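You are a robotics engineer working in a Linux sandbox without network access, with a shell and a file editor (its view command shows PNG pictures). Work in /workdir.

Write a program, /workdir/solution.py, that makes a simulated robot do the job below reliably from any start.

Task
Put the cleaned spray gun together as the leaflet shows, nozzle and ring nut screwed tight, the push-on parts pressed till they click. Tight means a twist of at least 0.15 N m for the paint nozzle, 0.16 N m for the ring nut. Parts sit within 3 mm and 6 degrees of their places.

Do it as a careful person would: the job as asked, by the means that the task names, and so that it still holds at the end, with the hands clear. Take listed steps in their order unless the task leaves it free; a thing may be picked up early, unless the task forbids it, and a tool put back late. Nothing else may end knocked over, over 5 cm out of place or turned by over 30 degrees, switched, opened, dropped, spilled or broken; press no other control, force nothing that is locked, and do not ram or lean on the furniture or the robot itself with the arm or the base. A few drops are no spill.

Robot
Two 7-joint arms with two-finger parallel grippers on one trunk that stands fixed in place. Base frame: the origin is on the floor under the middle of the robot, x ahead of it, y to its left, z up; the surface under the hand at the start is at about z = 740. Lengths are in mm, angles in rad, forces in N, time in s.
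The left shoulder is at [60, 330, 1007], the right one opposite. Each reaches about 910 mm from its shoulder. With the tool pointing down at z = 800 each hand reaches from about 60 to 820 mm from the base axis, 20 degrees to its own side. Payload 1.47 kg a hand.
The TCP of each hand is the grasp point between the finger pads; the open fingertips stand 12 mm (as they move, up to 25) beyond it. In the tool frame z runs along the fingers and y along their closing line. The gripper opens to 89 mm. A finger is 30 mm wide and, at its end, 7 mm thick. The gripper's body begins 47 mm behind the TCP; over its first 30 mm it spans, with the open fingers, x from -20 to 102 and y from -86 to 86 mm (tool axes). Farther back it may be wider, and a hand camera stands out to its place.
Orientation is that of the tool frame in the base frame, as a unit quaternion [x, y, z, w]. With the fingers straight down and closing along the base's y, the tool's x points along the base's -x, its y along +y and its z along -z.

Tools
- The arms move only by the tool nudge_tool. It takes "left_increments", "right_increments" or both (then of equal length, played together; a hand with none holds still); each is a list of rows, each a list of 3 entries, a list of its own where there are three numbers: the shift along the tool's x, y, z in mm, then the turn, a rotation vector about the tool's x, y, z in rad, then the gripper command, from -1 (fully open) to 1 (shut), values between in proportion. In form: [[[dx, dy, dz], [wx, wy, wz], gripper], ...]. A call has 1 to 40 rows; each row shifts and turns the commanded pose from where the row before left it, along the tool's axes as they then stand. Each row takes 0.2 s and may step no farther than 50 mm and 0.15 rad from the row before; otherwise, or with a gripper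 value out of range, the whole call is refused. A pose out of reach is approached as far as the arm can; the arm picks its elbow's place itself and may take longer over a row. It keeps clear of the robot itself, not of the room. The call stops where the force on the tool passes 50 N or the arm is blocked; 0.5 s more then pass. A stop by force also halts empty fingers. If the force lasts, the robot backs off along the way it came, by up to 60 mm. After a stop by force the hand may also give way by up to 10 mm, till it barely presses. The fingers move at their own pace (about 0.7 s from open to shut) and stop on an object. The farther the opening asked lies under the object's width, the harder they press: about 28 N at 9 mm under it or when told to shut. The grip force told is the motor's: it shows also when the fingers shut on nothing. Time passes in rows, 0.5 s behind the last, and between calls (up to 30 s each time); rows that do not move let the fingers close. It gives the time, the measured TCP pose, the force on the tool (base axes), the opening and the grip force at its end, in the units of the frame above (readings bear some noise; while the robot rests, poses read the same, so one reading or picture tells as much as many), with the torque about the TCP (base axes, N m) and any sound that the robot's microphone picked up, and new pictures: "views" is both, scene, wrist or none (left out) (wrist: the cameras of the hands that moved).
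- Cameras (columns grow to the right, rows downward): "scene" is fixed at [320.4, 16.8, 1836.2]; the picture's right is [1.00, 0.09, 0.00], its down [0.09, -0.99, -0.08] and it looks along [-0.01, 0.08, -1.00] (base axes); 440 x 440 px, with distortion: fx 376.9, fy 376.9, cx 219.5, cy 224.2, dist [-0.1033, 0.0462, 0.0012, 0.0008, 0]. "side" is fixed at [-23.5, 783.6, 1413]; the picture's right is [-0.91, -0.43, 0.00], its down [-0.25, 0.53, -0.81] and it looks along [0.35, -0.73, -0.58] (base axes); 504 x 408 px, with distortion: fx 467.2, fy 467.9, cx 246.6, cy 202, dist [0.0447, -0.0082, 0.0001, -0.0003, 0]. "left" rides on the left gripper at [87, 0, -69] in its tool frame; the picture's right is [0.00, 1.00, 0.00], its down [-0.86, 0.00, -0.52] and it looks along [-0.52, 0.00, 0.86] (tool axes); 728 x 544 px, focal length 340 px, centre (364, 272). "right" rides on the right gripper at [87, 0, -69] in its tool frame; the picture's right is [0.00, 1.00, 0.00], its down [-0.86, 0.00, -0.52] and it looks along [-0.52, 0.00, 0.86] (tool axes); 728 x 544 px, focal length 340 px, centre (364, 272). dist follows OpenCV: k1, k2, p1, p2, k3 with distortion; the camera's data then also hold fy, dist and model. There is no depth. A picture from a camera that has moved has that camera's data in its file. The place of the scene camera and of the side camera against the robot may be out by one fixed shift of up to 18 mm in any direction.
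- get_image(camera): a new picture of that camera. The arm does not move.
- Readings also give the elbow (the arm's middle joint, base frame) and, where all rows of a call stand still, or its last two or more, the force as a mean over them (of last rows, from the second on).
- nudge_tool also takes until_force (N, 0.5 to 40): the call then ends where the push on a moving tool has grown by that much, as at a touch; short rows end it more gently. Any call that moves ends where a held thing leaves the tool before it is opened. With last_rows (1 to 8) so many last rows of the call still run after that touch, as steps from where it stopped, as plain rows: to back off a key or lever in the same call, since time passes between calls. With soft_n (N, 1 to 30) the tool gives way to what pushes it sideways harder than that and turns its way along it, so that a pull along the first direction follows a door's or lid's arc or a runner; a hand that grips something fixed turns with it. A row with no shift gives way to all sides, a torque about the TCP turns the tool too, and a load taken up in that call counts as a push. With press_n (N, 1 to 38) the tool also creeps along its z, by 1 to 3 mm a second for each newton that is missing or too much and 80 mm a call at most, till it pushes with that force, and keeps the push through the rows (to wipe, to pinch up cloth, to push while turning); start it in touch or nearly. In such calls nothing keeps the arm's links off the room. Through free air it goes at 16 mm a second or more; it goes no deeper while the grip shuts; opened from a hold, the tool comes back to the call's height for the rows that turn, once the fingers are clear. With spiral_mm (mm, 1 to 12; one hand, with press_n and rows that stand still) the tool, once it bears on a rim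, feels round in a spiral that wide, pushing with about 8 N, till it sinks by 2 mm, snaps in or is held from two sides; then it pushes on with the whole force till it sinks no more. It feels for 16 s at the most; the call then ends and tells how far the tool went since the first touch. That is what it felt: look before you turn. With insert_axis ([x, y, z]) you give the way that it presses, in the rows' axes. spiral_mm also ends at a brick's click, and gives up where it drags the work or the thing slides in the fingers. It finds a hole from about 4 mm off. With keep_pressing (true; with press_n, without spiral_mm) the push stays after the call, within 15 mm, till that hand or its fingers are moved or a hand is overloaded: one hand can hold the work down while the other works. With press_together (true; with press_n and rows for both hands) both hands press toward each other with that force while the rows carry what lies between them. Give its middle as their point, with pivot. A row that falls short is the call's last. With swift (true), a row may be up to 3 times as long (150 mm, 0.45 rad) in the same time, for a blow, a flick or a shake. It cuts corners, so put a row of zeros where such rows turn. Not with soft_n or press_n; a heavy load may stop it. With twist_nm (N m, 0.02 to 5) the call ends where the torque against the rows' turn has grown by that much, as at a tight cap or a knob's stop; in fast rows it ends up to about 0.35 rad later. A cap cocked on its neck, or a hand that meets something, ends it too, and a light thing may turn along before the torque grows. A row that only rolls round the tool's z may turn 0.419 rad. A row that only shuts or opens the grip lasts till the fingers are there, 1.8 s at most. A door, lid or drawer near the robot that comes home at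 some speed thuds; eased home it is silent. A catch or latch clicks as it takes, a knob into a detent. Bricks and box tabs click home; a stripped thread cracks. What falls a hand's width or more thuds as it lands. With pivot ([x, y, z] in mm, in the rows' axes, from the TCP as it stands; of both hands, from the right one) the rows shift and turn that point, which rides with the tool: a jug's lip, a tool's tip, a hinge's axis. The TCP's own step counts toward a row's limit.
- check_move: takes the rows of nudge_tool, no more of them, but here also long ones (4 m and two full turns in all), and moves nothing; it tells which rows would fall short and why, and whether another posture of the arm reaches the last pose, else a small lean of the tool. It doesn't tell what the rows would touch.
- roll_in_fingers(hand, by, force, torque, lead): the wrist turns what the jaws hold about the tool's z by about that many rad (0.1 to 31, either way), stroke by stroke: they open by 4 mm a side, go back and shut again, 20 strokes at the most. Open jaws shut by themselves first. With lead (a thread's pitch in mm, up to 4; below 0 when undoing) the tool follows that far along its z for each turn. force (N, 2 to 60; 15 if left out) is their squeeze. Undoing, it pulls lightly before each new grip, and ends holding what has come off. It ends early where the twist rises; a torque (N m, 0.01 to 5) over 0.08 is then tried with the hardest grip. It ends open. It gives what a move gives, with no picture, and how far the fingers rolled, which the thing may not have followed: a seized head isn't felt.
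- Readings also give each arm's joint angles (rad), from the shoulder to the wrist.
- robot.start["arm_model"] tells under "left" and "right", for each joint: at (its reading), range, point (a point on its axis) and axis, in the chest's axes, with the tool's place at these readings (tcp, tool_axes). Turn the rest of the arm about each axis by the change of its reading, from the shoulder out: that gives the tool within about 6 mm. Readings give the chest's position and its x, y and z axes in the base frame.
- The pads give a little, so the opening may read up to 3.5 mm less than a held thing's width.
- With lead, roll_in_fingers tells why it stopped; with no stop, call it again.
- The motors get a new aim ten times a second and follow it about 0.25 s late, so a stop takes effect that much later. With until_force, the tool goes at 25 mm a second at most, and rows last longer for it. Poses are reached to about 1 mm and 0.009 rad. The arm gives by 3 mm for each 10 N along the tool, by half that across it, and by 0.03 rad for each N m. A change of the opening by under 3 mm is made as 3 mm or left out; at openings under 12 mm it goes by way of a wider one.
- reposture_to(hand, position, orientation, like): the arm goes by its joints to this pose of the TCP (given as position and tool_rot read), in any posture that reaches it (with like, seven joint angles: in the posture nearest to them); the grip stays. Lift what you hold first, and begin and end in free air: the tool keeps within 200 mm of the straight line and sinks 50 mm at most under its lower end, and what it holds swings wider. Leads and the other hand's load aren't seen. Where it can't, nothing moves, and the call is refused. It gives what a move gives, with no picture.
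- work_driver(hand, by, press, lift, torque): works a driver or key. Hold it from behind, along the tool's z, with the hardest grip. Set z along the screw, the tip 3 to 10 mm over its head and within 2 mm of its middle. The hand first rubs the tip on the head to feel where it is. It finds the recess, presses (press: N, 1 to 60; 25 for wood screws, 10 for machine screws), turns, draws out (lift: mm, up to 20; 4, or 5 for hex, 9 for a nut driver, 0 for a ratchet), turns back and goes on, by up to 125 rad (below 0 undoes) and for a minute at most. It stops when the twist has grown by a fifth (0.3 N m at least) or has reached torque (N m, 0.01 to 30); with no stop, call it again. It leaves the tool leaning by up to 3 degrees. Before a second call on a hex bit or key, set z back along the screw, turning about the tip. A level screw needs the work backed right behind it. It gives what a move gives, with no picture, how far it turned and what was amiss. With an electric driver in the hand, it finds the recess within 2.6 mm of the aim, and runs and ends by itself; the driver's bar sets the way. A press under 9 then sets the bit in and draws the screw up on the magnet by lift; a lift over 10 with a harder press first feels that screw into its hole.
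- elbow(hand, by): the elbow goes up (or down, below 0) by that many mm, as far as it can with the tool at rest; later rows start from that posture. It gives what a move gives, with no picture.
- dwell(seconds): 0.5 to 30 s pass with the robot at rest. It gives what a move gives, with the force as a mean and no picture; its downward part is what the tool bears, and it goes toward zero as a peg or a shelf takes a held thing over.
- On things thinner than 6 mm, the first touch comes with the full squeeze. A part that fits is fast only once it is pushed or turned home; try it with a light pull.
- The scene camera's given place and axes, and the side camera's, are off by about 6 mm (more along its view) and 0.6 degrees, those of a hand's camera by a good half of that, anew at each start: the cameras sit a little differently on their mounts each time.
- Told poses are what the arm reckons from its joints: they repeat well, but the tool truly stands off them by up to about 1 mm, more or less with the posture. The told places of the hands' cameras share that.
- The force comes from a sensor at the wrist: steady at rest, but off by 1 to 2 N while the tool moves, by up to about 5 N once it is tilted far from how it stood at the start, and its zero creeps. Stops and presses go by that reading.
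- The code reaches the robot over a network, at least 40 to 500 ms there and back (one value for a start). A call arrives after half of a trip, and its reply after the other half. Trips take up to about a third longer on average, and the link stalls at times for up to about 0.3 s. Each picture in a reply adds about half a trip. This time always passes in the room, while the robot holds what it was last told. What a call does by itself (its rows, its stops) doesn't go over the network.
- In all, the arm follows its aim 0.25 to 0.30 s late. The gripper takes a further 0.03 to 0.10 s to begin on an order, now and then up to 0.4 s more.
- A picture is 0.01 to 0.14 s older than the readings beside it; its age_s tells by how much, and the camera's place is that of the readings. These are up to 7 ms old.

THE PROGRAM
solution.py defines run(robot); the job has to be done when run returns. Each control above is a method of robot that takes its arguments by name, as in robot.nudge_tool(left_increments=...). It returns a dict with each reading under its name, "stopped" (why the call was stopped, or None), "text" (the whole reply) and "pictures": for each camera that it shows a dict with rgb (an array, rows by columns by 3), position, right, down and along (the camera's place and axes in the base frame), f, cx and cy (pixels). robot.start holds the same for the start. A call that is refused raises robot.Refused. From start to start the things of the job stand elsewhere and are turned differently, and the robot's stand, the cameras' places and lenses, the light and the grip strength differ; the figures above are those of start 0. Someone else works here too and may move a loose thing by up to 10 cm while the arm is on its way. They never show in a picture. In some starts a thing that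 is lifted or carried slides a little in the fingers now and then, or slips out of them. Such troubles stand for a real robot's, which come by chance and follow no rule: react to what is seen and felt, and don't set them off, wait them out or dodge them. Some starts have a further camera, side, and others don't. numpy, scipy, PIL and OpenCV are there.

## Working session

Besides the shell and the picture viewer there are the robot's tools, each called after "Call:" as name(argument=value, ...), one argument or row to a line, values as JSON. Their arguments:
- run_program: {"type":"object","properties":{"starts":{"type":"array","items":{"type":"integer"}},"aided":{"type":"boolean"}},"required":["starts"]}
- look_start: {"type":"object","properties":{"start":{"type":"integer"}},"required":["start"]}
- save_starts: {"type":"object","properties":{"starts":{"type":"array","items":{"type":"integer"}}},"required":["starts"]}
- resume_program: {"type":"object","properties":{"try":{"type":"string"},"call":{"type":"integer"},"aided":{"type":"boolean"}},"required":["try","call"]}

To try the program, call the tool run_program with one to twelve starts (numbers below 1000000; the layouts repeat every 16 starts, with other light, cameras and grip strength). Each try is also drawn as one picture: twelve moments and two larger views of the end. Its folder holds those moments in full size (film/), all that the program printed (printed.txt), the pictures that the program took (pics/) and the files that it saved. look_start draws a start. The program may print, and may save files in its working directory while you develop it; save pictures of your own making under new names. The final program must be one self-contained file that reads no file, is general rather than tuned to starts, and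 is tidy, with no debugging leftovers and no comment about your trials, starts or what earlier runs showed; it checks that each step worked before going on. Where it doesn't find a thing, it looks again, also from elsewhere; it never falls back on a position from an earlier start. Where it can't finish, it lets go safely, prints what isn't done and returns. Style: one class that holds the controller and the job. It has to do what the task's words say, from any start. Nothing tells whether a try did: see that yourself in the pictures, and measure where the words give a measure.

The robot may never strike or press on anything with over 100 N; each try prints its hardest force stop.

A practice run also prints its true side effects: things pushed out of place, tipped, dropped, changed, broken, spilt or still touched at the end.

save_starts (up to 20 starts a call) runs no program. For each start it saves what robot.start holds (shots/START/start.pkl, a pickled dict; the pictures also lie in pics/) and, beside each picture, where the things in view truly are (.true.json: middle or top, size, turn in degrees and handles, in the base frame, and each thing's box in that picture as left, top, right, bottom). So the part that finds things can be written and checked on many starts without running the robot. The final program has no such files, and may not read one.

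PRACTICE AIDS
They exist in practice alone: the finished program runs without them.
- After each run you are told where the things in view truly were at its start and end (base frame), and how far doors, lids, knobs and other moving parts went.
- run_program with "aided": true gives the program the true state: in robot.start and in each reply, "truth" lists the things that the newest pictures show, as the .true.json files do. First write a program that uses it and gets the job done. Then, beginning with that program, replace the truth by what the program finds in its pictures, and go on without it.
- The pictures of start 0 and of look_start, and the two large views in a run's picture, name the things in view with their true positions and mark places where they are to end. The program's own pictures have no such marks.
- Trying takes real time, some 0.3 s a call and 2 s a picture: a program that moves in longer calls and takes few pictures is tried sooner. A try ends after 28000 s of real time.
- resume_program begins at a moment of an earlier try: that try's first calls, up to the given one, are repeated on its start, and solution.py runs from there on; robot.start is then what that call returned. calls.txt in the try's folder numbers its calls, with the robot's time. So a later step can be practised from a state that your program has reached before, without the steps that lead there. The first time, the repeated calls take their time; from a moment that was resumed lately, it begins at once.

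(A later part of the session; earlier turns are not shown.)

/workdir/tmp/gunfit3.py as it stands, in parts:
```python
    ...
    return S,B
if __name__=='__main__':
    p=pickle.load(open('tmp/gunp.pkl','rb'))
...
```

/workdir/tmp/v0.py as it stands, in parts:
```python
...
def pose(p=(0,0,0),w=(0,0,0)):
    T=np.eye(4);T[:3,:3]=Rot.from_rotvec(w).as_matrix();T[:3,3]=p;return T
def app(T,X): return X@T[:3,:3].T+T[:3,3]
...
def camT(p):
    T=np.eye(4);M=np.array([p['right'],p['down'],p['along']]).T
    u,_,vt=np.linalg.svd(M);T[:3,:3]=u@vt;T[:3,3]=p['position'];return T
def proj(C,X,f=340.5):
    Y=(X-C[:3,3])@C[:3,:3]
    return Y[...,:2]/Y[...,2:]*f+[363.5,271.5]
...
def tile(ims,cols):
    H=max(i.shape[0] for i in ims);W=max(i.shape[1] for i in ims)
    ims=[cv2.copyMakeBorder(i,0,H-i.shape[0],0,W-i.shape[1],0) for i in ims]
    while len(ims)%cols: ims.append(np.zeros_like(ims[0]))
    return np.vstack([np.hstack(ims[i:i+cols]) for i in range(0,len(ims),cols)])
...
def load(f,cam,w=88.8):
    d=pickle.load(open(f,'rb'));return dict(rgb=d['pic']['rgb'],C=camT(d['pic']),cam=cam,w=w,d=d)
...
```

View /workdir/tmp/a.png

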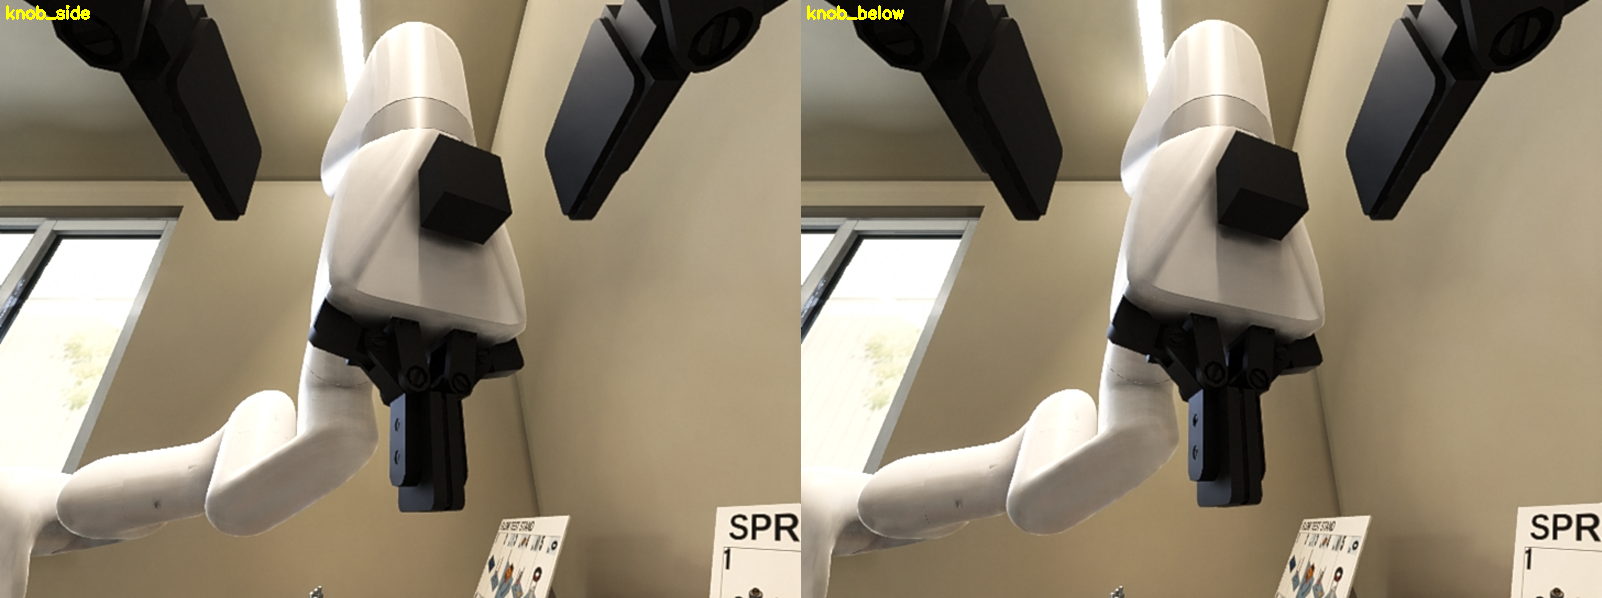

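```bash
cd /workdir; cat > base.py <<'EOF'
import cv2
import numpy as np
from scipy.spatial.transform import Rotation

HANDS = ("left", "right")
UP = np.array([0.0, 0.0, 1.0])
OPEN = 88.8
inv = np.linalg.inv
norm = np.linalg.norm


def frame(position=(0, 0, 0), turn=(0, 0, 0)):
    """A 4 x 4 pose from a position and a rotation vector."""
    T = np.eye(4)
    T[:3, :3] = Rotation.from_rotvec(np.array(turn, float)).as_matrix()
    T[:3, 3] = position
    return T


def apply(T, points):
    return np.asarray(points, float) @ T[:3, :3].T + T[:3, 3]


def turn_of(T):
    return Rotation.from_matrix(T[:3, :3]).as_rotvec()


def shifted(T, by):
    return frame(by) @ T


def wrap(angle):
    return (angle + np.pi) % (2 * np.pi) - np.pi


def swing(a, b):
    """The shortest rotation vector that takes direction a to direction b."""
    axis = np.cross(a, b)
    if norm(axis) < 1e-9:
        return np.zeros(3) if np.dot(a, b) > 0 else np.array([np.pi, 0.0, 0.0])
    return axis / norm(axis) * np.arctan2(norm(axis), np.dot(a, b))


def pointing_down(position, azimuth, lean=0.0):
    """A tool pose with the camera towards the azimuth, raised by leaning the tool."""
    return frame(position, (0, 0, azimuth)) @ frame(turn=(np.pi, 0, 0)) @ frame(turn=(0, lean, 0))


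def lean_and_azimuth(T):
    lean = swing(-UP, T[:3, 2])
    x = (frame(turn=-lean) @ T)[:3, 0]
    return lean, np.arctan2(x[1], x[0])


def fingertip(width):
    """How far the fingertips stand beyond the TCP; they swing on 55 mm links."""
    return np.sqrt(55.0 ** 2 - (width / 2 - 8.9) ** 2) - 30.0


class Arms:
    def __init__(self, robot):
        self.robot = robot
        self.reading = dict(robot.start)
        self.aim = {hand: self.tool(hand) for hand in HANDS}
        self.opening = {hand: OPEN for hand in HANDS}

    def tool(self, hand):
        return frame(self.reading[hand + "_position"], Rotation.from_quat(self.reading[hand + "_tool_rot"]).as_rotvec())

    def width(self, hand):
        return self.reading[hand + "_grip_width"]

    def force(self, hand):
        return np.array(self.reading[hand + "_contact_force"])

    def call(self, name, **arguments):
        reply = getattr(self.robot, name)(**arguments)
        self.reading.update(reply)
        return reply

    def bearing(self, hand, T):
        shoulder = self.robot.start["arm_model"][hand]["point"][0]
        wrist = apply(T, (0, 0, -247))
        return np.arctan2(wrist[1] - shoulder[1], wrist[0] - shoulder[0])

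    def rows(self, hand, waypoints, step=45.0, turn_step=0.14):
        """Rows through the waypoints, turning the way round that keeps the wrist off its stop."""
        sense = np.sign(self.robot.start["arm_model"][hand]["axis"][6][2])
        wrist = sense * self.reading[hand + "_joint angles"][6]
        grip = float(np.clip(1 - 2 * self.opening[hand] / OPEN, -1, 1))
        rows, at = [], self.aim[hand]
        for goal in waypoints:
            start = at
            (lean0, azimuth0), (lean1, azimuth1) = lean_and_azimuth(start), lean_and_azimuth(goal)
            swept = self.bearing(hand, goal) - self.bearing(hand, start)
            turn = wrap(azimuth1 - azimuth0)
            if abs(turn) > 0.3:
                turn = wrap(wrist + turn - swept) - wrist + swept
            wrist += turn - swept
            shift = goal[:3, 3] - start[:3, 3]
            count = int(np.ceil(max(norm(shift) / step, (abs(turn) + norm(lean1 - lean0)) / turn_step, 0.5)))
            for t in np.arange(1, count + 1) / count:
                to = frame(start[:3, 3] + t * shift, lean0 + t * (lean1 - lean0))
                to = to @ pointing_down((0, 0, 0), azimuth0 + t * turn)
                change = inv(at) @ to
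                rows.append([change[:3, 3].tolist(), turn_of(change).tolist(), grip])
                at = to
        return rows

    def reachable(self, hand, waypoints):
        rows = self.rows(hand, waypoints, 150.0, 0.5)
        try:
            text = self.robot.check_move(**{hand + "_increments": rows})["text"]
        except self.robot.Refused as e:
            text = str(e)
        self.why = text
        return "every row is in reach" in text

    def move(self, hand, waypoints, step=45.0, **options):
        rows = self.rows(hand, waypoints, step)
        for first in range(0, len(rows), 40):
            reply = self.call("nudge_tool", **{hand + "_increments": rows[first:first + 40]}, **options)
            if reply["stopped"]:
                break
        goal, tool = waypoints[-1], self.tool(hand)
        miss = inv(goal) @ tool
        arrived = not reply["stopped"] and norm(miss[:3, 3]) < 3 and norm(turn_of(miss)) < 0.04
        self.aim[hand] = goal if arrived else tool
        return arrived

    def grip(self, hand, width):
        self.opening[hand] = width
        self.call("nudge_tool", **{hand + "_increments": [[[0, 0, 0], [0, 0, 0], float(np.clip(1 - 2 * width / OPEN, -1, 1))]]})
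        return self.width(hand)
EOF
cat > dev0.py <<'EOF'
from base import *
import os,pickle,sys
np.set_printoptions(suppress=True,precision=2,linewidth=170)
rad=np.radians
class D(Arms):
    def snap(s,h,name):
        r=s.robot.get_image(camera=h); p=r['pictures'][h]
        os.makedirs('my',exist_ok=True)
        pickle.dump(dict(pic=p,truth=r.get('truth'),reading={k:v for k,v in s.reading.items() if k not in('pictures','truth')}),open(f'my/{name}.pkl','wb'))
        cv2.imwrite(f'my/{name}.png',p['rgb'][:,:,::-1]); return r
    def move(s,h,w,*a,**k):
        ok=super().move(h,w,*a,**k)
        print('move',h,ok,w[-1][:3,3],s.tool(h)[:3,3]-w[-1][:3,3],turn_of(inv(w[-1])@s.tool(h))*1000,s.force(h),s.reading['stopped'] or '',s.reading[h+'_joint angles'] if not ok else '')
        return ok
    def grip(s,h,w):
        r=super().grip(h,w); print('grip',w,r,s.reading[h+'_grasp_force'],s.force(h)); return r
def box_points(lo,hi,step=8):
    g=np.stack(np.meshgrid(*[np.linspace(a,b,int(np.ceil((b-a)/step))+1) for a,b in zip(lo,hi)]),-1).reshape(-1,3)
    return g[((g==lo)|(g==hi)).any(1)]
def hand_points(w):
    t=fingertip(w)
    P=[box_points((-16,w/2,t-45),(16,w/2+10,t)),box_points((-20,0,-75),(20,max(55,w/2+42),t-50)),box_points((70,0,-100),(112,16,-58)),box_points((-38,0,-150),(38,52,-72))]
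    P=np.vstack(P);return np.vstack([P,P*[1,-1,1]])
def clear(T,w,cyl):
    X=apply(T,hand_points(w));c=np.array(cyl)
    d=np.hypot(X[:,None,0]-c[:,0],X[:,None,1]-c[:,1])-c[:,2];e=X[:,None,2]-c[:,3]
    return np.where((d<0)&(e<0),np.maximum(d,e),np.hypot(np.maximum(d,0),np.maximum(e,0))).min()
EOF
cat > solution.py <<'EOF'
import sys; sys.path.insert(0,'/workdir')
from dev0 import *
def run(robot):
    sys.stdout=open('log.txt','w',buffering=1)
    j=D(robot)
    T={t['name']:t for t in robot.start['truth']}
    G=np.array([475,-40,0.])
    j.move('right',[pointing_down([400,-300,1050],0.5,0.54)]); j.snap('right','s_r0');print(j.reading['right_joint angles'])
    j.move('left',[pointing_down([400,300,1050],0,0.54)]); j.snap('left','s_l0');print(j.reading['left_joint angles'])
    for k,(x,y) in enumerate([(-120,560),(50,500),(50,300),(-120,300),(-120,100),(50,100)]):
        j.move('left',[pointing_down(G+[x,y,960 if y>400 else 925],0,0.54)]); j.snap('left',f's_l{k+1}')
    j.move('left',[pointing_down([400,400,1000],0)])
    for k,(x,y) in enumerate([(-120,-220),(50,-220)]):
        j.move('right',[pointing_down(G+[x,y,925],0,0.54)]); j.snap('right',f's_r{k+1}')
    R=np.array([[0,0,-1],np.cross([0,1,0],[0,0,-1]),[0,1,0]]).T
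    j.move('right',[pointing_down([450,-200,1050],2.5)])
    j.call('reposture_to',hand='right',position=[520,-110,1080],orientation=Rotation.from_matrix(R).as_quat().tolist(),like=[-0.164, 0.133, 0.101, 2.138, 1.518, 1.607, 0.873])
    C=np.array([520,-179,993.])
    h='left'
    for w in(88,40,10):
        j.opening[h]=w
        j.move(h,[pointing_down(C+[0,230,-40],rad(90))]);j.grip(h,w);j.snap('right',f'hand_x{w}')
    j.move(h,[pointing_down(C+[0,230,-40],0)]);j.snap('right',f'hand_y')
    for n,w in [('fan knob',24),('air filter',24),('filter cover',38),('valve spring',13),('valve stem',13),('nozzle seal',31),('air baffle',41),('air cap',36),('ring nut',54),('paint nozzle',29)]:
        t=T[n];p=np.array(t['centre']);f,top=t['foot_top_z'];s=n.split()[1]
        print('==',n)
        zt={'knob':f+6,'filter':top-14,'cover':f+9,'spring':top-12,'stem':f+22,'seal':f-1,'baffle':f+4,'cap':f+20,'nut':f+14,'nozzle':f+6}[s]
        z=zt+fingertip(w)
        cyl=[(*o['centre'][:2],o['size'][0]/2,o['foot_top_z'][1]) for m,o in T.items() if m!=n and m!='leaflet']
        cyl+=[(G[0],G[1],22,876),(G[0],G[1]+60,18,825),(G[0]-56,G[1],13,820),(G[0],G[1]-40,14,852),(G[0],G[1]-70,33,873),(G[0]-150,G[1]+220,22,780),(G[0]+35,G[1]+500,50,815)]
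        az=rad(np.arange(-130,131,10))+j.bearing(h,pointing_down(p,0))
        if s=='nozzle': az=[rad(t['yaw']-90),rad(t['yaw']+90)];print(az)
        a=max(az,key=lambda a:min(15,clear(pointing_down([p[0],p[1],z],a),w+20,cyl))+np.cos(a-rad(120)))
        print(np.degrees(a),clear(pointing_down([p[0],p[1],z],a),w+20,cyl))
        P=lambda z:pointing_down([p[0],p[1],z],a)
        j.opening[h]=w+20
        j.move(h,[P(1000),P(z+60)]); j.snap(h,s+'_a')
        j.move(h,[P(z)],step=20,until_force=4); j.snap(h,s+'_b')
        j.grip(h,w-2);j.grip(h,w-5);j.grip(h,0); j.snap(h,s+'_c')
        j.move(h,[P(1000)])
        j.move(h,[pointing_down(C+[0,150,35],rad(90))]); j.snap('right',s+'_side'); j.snap(h,s+'_d')
        j.move(h,[pointing_down(C+[0,160,135],rad(90))]); j.snap('right',s+'_below')
        print('width',j.width(h))
        j.move(h,[P(1020),P(z+10)]);j.move(h,[P(z-2)],step=3,until_force=2)
        j.grip(h,w+20)
        j.move(h,[P(1000)])
EOF
```

```text
(no output)
```

Call:
run_program(
  starts=[3],
  aided=true,
)

```text
start 3: the program ran to its end; ended at 325 s after 215 calls; force stops 1, the hardest at 50 N; side effects: none; picture: runs/006_start3/film.png
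truly, at the start (base frame, mm): valve spring middle [473.0, 211.0, 764.0], turned 81.0 degrees; valve stem middle [476.0, 99.0, 772.0], turned 140.0 degrees; nozzle seal middle [325.0, 240.0, 757.0], turned -90.0 degrees; air baffle middle [362.0, 13.0, 746.0], turned -118.0 degrees; air cap middle [646.0, 278.0, 761.0], turned 146.0 degrees; air filter middle [561.0, 201.0, 767.0], turned 96.0 degrees; paint nozzle middle [514.0, 323.0, 754.0], turned 43.0 degrees; ring nut middle [420.0, 153.0, 760.0], turned -85.0 degrees; filter cover middle [331.0, 357.0, 750.0], turned 12.0 degrees; fan knob middle [534.0, -13.0, 748.0], turned 62.0 degrees; cup gasket middle [523.0, -317.0, 775.0], turned -180.0 degrees; suction tube middle [414.0, -310.0, 763.0], turned 0.0 degrees; tube strainer middle [331.0, -314.0, 764.0], turned 180.0 degrees; flow cup middle [510.0, 460.0, 781.0], turned -90.0 degrees; paint sieve middle [410.0, 460.0, 762.0], turned -90.0 degrees; bubble level middle [330.0, 460.0, 759.0], turned -90.0 degrees
truly, at the end (base frame, mm): valve spring middle [473.0, 211.0, 764.0], turned 81.0 degrees; valve stem middle [477.0, 98.0, 772.0], turned 140.0 degrees; nozzle seal middle [317.0, 241.0, 756.0], turned -97.0 degrees; air baffle middle [362.0, 12.0, 746.0], turned -118.0 degrees; air cap middle [647.0, 278.0, 761.0], turned 147.0 degrees; air filter middle [562.0, 201.0, 767.0], turned 97.0 degrees; paint nozzle middle [515.0, 322.0, 754.0], turned 43.0 degrees; ring nut middle [420.0, 153.0, 760.0], turned -85.0 degrees; filter cover middle [332.0, 357.0, 750.0], turned 12.0 degrees; fan knob middle [534.0, -13.0, 748.0], turned 62.0 degrees; cup gasket middle [523.0, -317.0, 775.0], turned -180.0 degrees; suction tube middle [414.0, -310.0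, 763.0], turned 0.0 degrees; tube strainer middle [331.0, -314.0, 764.0], turned 180.0 degrees; flow cup middle [510.0, 460.0, 781.0], turned -90.0 degrees; paint sieve middle [410.0, 460.0, 762.0], turned -90.0 degrees; bubble level middle [330.0, 460.0, 759.0], turned -90.0 degrees
```

```bash
cd /workdir; grep -v "^move.*True" runs/006_start3/log.txt | sed 's/stopped in row.*asked.*got//' | cut -c1-200
```

```text
[0.201, -0.897, -0.209, 2.688, 0.096, 0.85, -0.511]
[0.384, -0.937, -0.206, 2.709, -0.375, 0.852, 0.394]
grip 88 88.8 0.1 [-0.1  0.  -0.1]
grip 40 40.5 0.0 [-0.2  0.1 -0.1]
grip 10 10.5 0.1 [ 0.2 -0.1 -0.3]
== fan knob
14.10942200849547 3.982151743189174
move left False [534.   -13.   770.91] [ 1.   -0.6  22.79] [-4.22  1.49 -0.47] [-0.2  0.2  0.8]  [0.55, 0.599, 0.089, 1.735, -0.068, 0.808, 0.916]
grip 22 22.5 0.0 [ 0.  -0.2 -0.1]
grip 19 19.2 0.1 [-0.1 -0.1  0. ]
grip 0 0.0 20.5 [-0.4  0.1  0. ]
width 0.0
move left False [534.   -13.   780.91] [-0.2  -1.   11.99] [ -0.76 -10.17   1.76] [-0.3  0.9  3.5] stopped in row 16 (left hand): the force on the tool passed its limit at 50 N (the readings are from 
move left False [534.   -13.   768.91] [-0.4  -0.9  23.99] [ 1.23 -9.93 -0.47] [0.  0.8 2. ]  [0.541, 0.604, 0.099, 1.726, -0.066, 0.824, 0.913]
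grip 44 44.5 0.0 [-0.3 -0.3  0.8]
== air filter
115.56083926737155 46.56278527265658
grip 22 23.5 18.1 [-0.2  0.   0. ]
grip 19 23.5 17.8 [-0.2 -0.1 -0.1]
grip 0 23.5 27.0 [-0.1 -0.2  0. ]
width 23.5
move left False [561.   201.   796.91] [0.7  0.1  2.99] [-2.32  3.82  4.18] [-0.3 -0.2  0.4]  [0.387, 0.398, -0.14, 2.042, 0.075, 0.707, 2.215]
grip 44 44.5 0.0 [-0.4 -0.1 -0.1]
== filter cover
115.68965934978917 39.72624340975013
grip 36 37.2 18.4 [-0.2 -0.2 -0.2]
grip 33 37.2 17.9 [-0.2 -0.1 -0.1]
grip 0 37.2 27.5 [-0.5 -0.3  0. ]
width 37.2
move left False [331.   357.   771.06] [ 0.2  -0.2   2.14] [-2.32  3.82  1.98] [-0.2 -0.1  0.2]  [0.25, -0.223, -0.408, 2.944, -0.234, 0.41, 2.084]
grip 58 58.5 0.0 [-0.1 -0.5  0. ]
== valve spring
113.92642583525362 21.04436843888351
grip 11 12.5 16.2 [-0.1 -0.1 -0.2]
grip 8 12.5 15.3 [-0.3 -0.3 -0.2]
grip 0 12.5 28.0 [-0.2 -0.4 -0.4]
width 12.5
move left False [473.   211.   792.95] [-0.3   0.9   2.35] [ 0.59 -2.77 -5.48] [-0.1 -0.3  0. ]  [0.361, 0.171, -0.082, 2.396, 0.028, 0.574, 2.25]
grip 33 33.5 0.1 [-0.3 -0.4 -0.3]
== valve stem
100.95709130380453 24.021936134432835
grip 11 12.5 17.0 [-0.2 -0.1 -0.4]
grip 8 12.5 16.7 [-0.1 -0.4 -0.1]
grip 0 12.5 16.3 [-0.2 -0.3 -0.4]
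width 12.5
move left False [476.    99.   790.95] [ 1.1  -0.9   0.95] [2.82 0.27 1.47] [-0.4 -0.4  0.2]  [0.445, 0.305, 0.061, 2.21, -0.03, 0.628, 2.288]
grip 33 33.2 0.0 [-0.1 -0.4 -0.5]
== nozzle seal
111.24134965215777 18.100623971495793
grip 29 31.5 4.1 [ 0.5 -0.5  0.1]
grip 26 31.5 15.1 [ 0.6 -0.2 -0.3]
grip 0 31.5 27.3 [ 0.3 -0.4 -0.1]
move left False [ 325.  240. 1000.] [  -2.1    0.1 -143.8] [-3.91 -2.17 -1.88] [-0.2 -0.3  0.1] stopped in row 2 (left hand): the held thing left the tool; the commanded pose is now the measured one [
width 0.0
move left False [325.  240.  776.6] [-0.6 -0.1  9.5] [ 0.   -0.   -1.88] [-0.3 -0.4  1.1]  [0.342, -0.246, -0.016, 2.92, -0.009, 0.466, 2.278]
grip 51 51.5 0.0 [-0.4 -0.5 -0.1]
== air baffle
-176.3881559380565 20.01734816288642
grip 39 40.8 18.4 [-0.5 -0.5 -0.3]
grip 36 40.8 17.4 [-0.6 -0.6 -0.4]
grip 0 40.8 26.7 [-0.2 -0.4 -0.2]
width 40.8
move left False [362.    13.   765.76] [ 0.8  -0.3   1.74] [ 1.87  4.06 -1.  ] [-0.4 -0.3 -0.1]  [1.391, 0.321, -0.56, 2.354, 0.34, 0.539, -2.519]
grip 61 60.8 0.1 [-0.2 -0.3 -0.3]
== air cap
124.9290151784504 40.27952099568576
grip 34 35.2 2.7 [-0.5 -0.6 -0.5]
grip 31 35.2 18.0 [-0.4 -0.4 -0.1]
grip 0 35.2 27.3 [-0.4 -0.7 -0.3]
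width 35.2
move left False [646.   278.   782.24] [ 0.5  -0.3   3.66] [-5.39 -1.7   0.99] [-0.3 -0.7  0.3]  [0.787, 0.852, -0.874, 1.682, 0.766, 0.979, 1.812]
grip 56 56.5 0.0 [-0.3 -0.5 -0.2]
== ring nut
103.81819246855676 26.67849054517327
grip 52 53.2 27.3 [-0.5 -0.6 -0.1]
grip 49 53.2 17.5 [-0.4 -0.8 -0.1]
grip 0 53.2 27.2 [-0.4 -0.6  0. ]
width 53.2
move left False [420.   153.   779.94] [-0.5  -0.2   2.06] [4.04 1.91 2.99] [-0.7 -1.  -0.3]  [2.482, -0.302, -2.068, 2.477, -0.497, 0.579, 2.632]
grip 74 74.5 0.0 [-0.5 -0.9 -0.4]
== paint nozzle
[np.float64(-0.8203047484373349), np.float64(2.321287905152458)]
133.0 28.10973212135629
grip 27 29.5 16.9 [-0.3 -0.6 -0.2]
grip 24 29.5 16.7 [-0.8 -0.7 -0.3]
grip 0 29.5 27.4 [-0.4 -0.8 -0.1]
move left False [ 520.  -19. 1128.] [  0.8  -1.  -27.3] [-1.41 -1.41 -7.07] [-0.6 -0.8 -1.2]  [3.067, -0.867, -1.574, 1.061, -0.934, 1.888, 2.669]
width 29.5
move left False [514.   323.   768.71] [ 0.7  -1.    2.39] [ 0.24 -4.47  4.97] [-0.2 -0.9 -0.3]  [2.028, -0.698, -1.998, 2.238, -0.927, 0.817, 2.976]
grip 49 49.2 0.1 [-0.6 -0.7 -0.3]
```

```bash
cd /workdir; cat > tmp/handview.py <<'EOF'
import sys;sys.path.insert(0,'tmp');sys.path.insert(0,'.')
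from v0 import *
import base
P='runs/006_start3/my/'
ims=[]
for n in['hand_x88','hand_x40','hand_x10','hand_y']:
    d=pickle.load(open(P+n+'.pkl','rb'));r=d['reading']
    T=pose(r['left_position'],Rot.from_quat(r['left_tool_rot']).as_rotvec());C=camT(d['pic'])
    u,z=np.meshgrid(np.arange(-130,130,.6),np.arange(-220,40,.6))
    X=np.stack([0*u,u,z] if 'x' in n else [u,0*u,z],-1)
    uv=proj(C,app(T,X)).astype(np.float32)
    im=cv2.remap(d['pic']['rgb'][:,:,::-1],uv[...,0],uv[...,1],cv2.INTER_CUBIC);im=(255*(im/255)**.6).astype(np.uint8)
    for k in range(-120,130,20): cv2.line(im,(int((k+130)/.6),0),(int((k+130)/.6),500),(0,255,0) if k else (0,0,255),1)
    for k in range(-220,40,20): cv2.line(im,(0,int((k+220)/.6)),(500,int((k+220)/.6)),(0,255,0) if k else (0,0,255),1)
    ims.append(im)
for n in['knob_b','seal_b','seal_c']: ims.append(cv2.resize(cv2.imread(P+n+'.png')[::-1,::-1][30:430,164:564],(434,434)))
cv2.imwrite('tmp/a.png',tile(ims,4))
EOF
python3 tmp/handview.py
```

```text
(no output)
```

View /workdir/tmp/a.png

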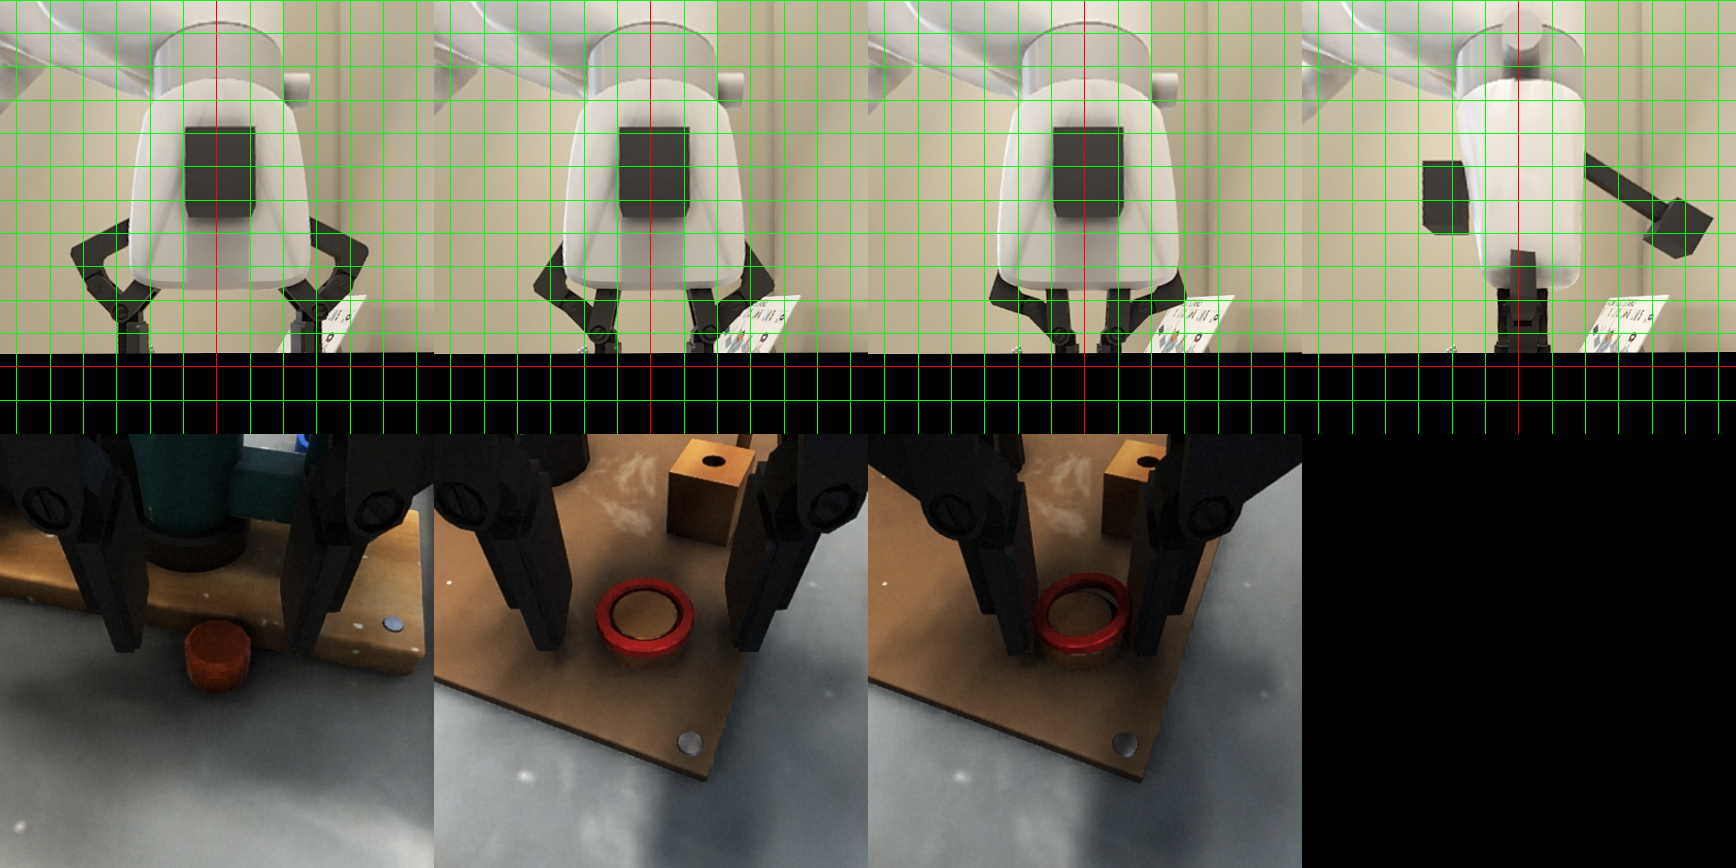

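```bash
cd /workdir; cat > tmp/sideview.py <<'EOF'
import sys;sys.path.insert(0,'tmp');sys.path.insert(0,'.')
from v0 import *
P='runs/006_start3/my/'
ims=[]
for k in['side','below']:
  for n in['filter','cover','spring','stem','baffle','cap','nut','nozzle']:
    d=pickle.load(open(P+n+'_'+k+'.pkl','rb'));r=d['reading']
    T=pose(r['left_position'],Rot.from_quat(r['left_tool_rot']).as_rotvec());C=camT(d['pic'])
    u,z=np.meshgrid(np.arange(-36,36,1/6),np.arange(-14,58,1/6))
    uv=proj(C,app(T,np.stack([0*u,u,z],-1))).astype(np.float32)
    im=cv2.remap(d['pic']['rgb'][:,:,::-1],uv[...,0],uv[...,1],cv2.INTER_CUBIC);im=(255*(im/255)**.7).astype(np.uint8)
    if k=='side':
      for q in range(-30,40,10): cv2.line(im,((q+36)*6,0),((q+36)*6,12),(0,255,0) if q else (0,0,255),1)
      for q in range(-10,60,10): cv2.line(im,(0,(q+14)*6),(12,(q+14)*6),(0,255,0) if q else (0,0,255),1)
    ims.append(im)
cv2.imwrite('tmp/a.png',tile(ims,4))
EOF
python3 tmp/sideview.py
```

```text
(no output)
```

View /workdir/tmp/a.png

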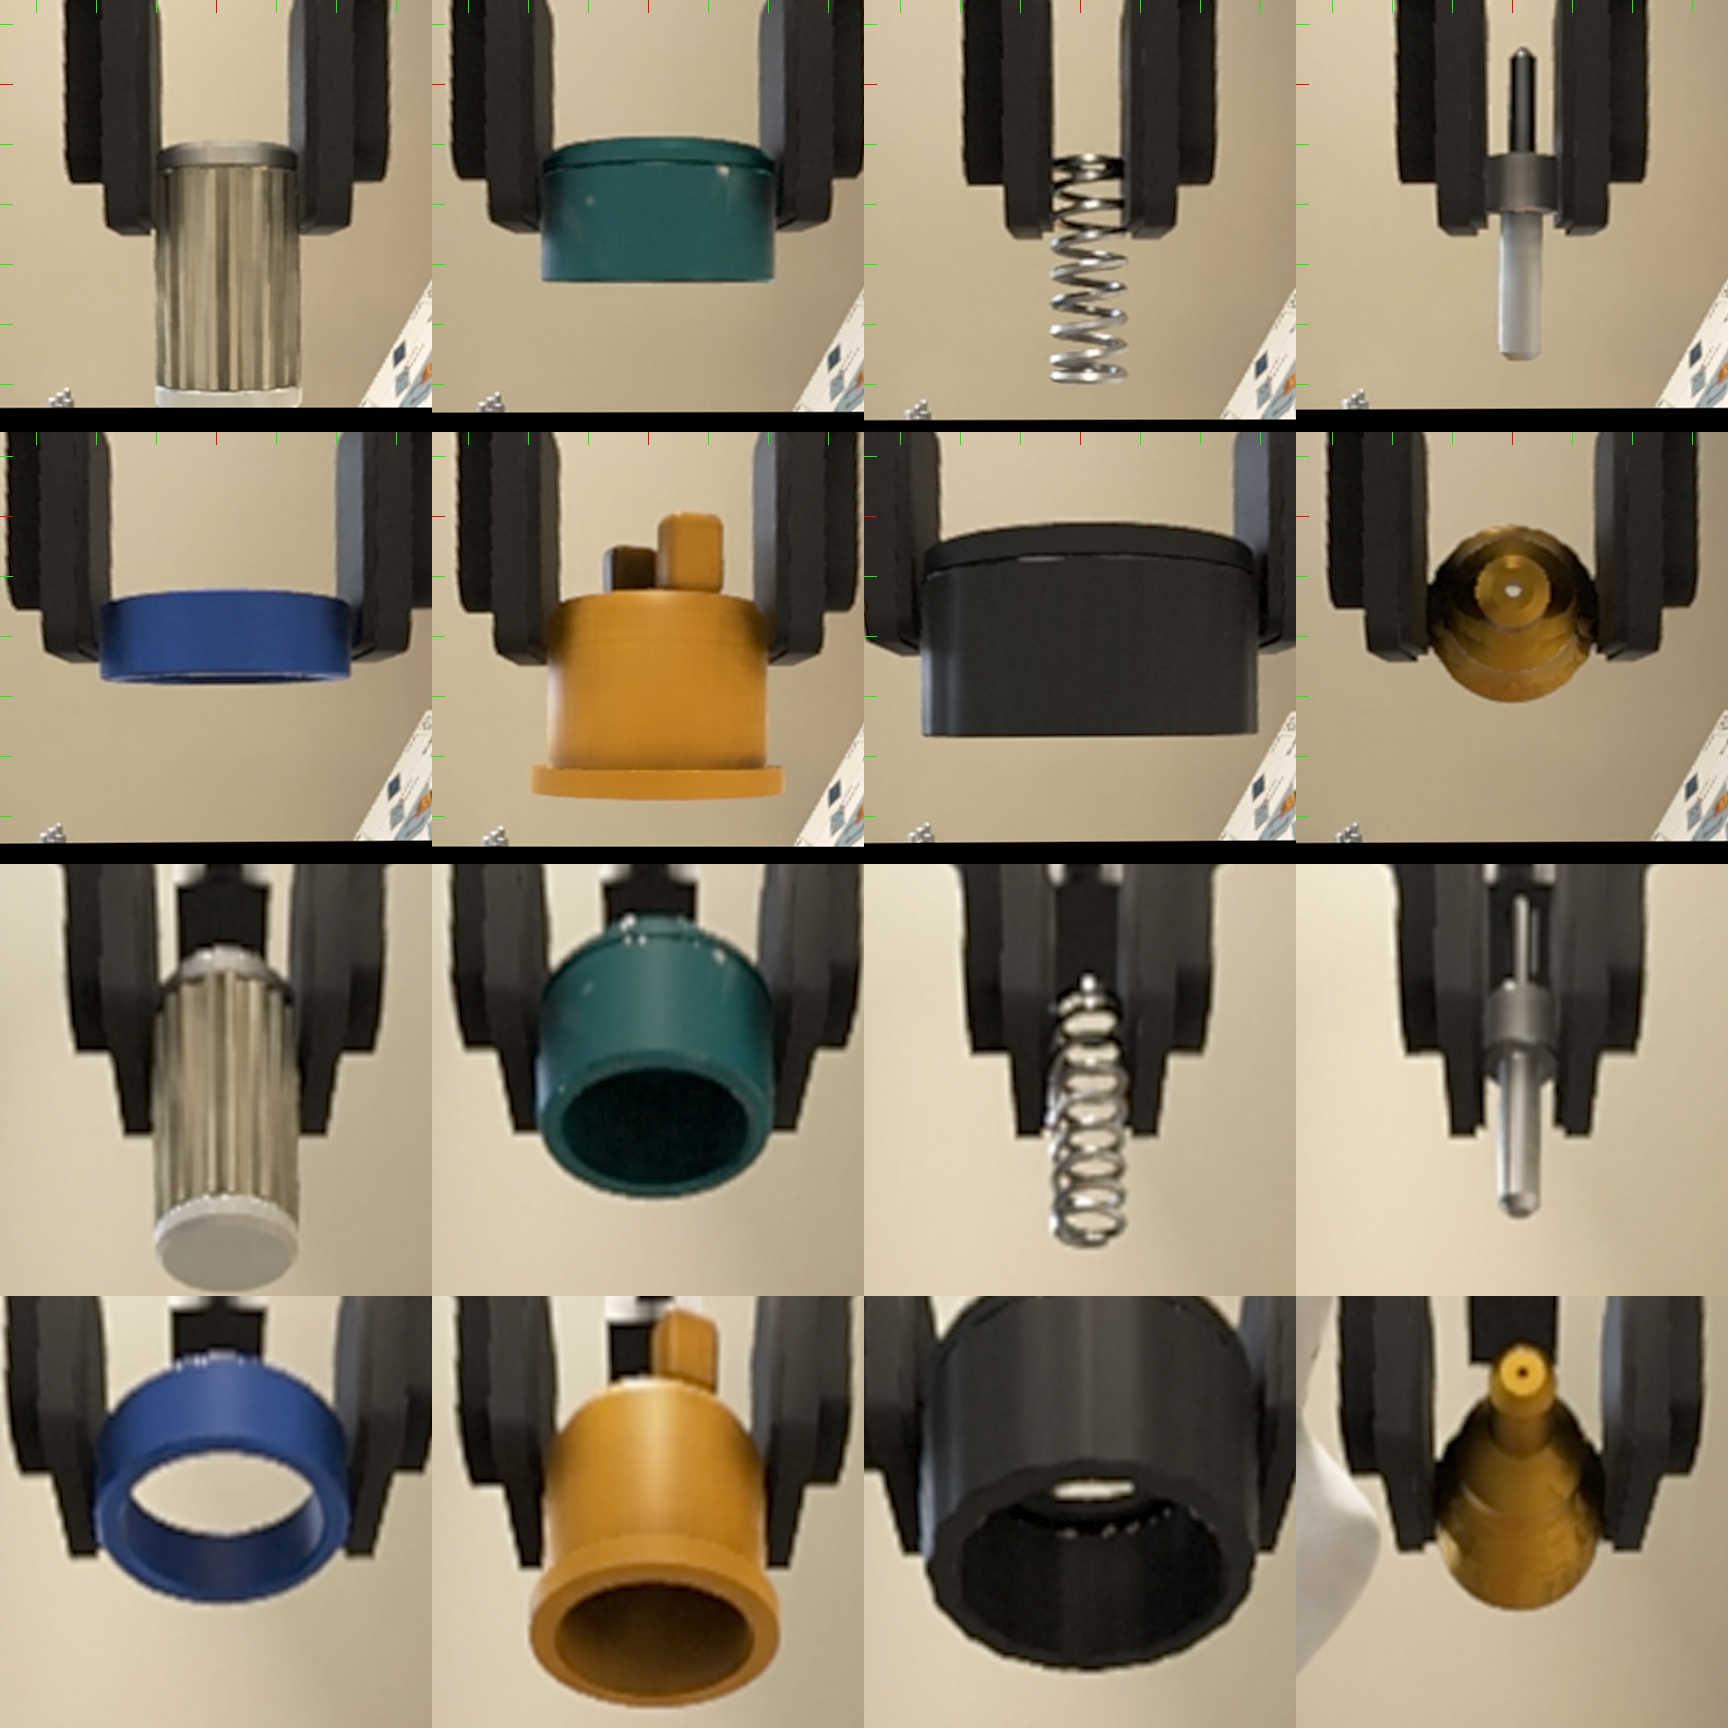

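```bash
cd /workdir; cat > tmp/ortho.py <<'EOF'
import sys;sys.path.insert(0,'tmp');sys.path.insert(0,'.')
from v0 import *
P='runs/006_start3/my/'
def ortho(n,z,x0,x1,y0,y1,s=0.7,G=(475,-40)):
    d=pickle.load(open(P+n+'.pkl','rb'));C=camT(d['pic'])
    y,x=np.meshgrid(np.arange(y1,y0,-s),np.arange(x1,x0,-s))
    uv=proj(C,np.stack([x+G[0],y+G[1],z+0*x],-1)).astype(np.float32)
    im=cv2.remap(d['pic']['rgb'][:,:,::-1],uv[...,0],uv[...,1],cv2.INTER_CUBIC)
    for k in range(-400,1000,50):
        if y0<k<y1: u=int((y1-k)/s);cv2.line(im,(u,0),(u,15),(0,255,0),1);cv2.putText(im,str(k),(u,28),0,.4,(0,255,0))
        if x0<k<x1: u=int((x1-k)/s);cv2.line(im,(0,u),(15,u),(0,255,0),1);cv2.putText(im,str(k),(16,u),0,.4,(0,255,0))
    return im
if __name__=='__main__':
    a=np.hstack([ortho('s_l0',746,-260,330,100,850,.8),ortho('s_r0',746,-260,330,-400,100,.8)])
    b=np.hstack([ortho('s_l1',746,-260,130,400,850,.8),ortho('s_l4',746,-260,130,50,450,.8),ortho('s_r1',746,-260,130,-350,50,.8)])
    cv2.imwrite('tmp/a.png',tile([a,b],1))
EOF
python3 tmp/ortho.py
```

```text
(no output)
```

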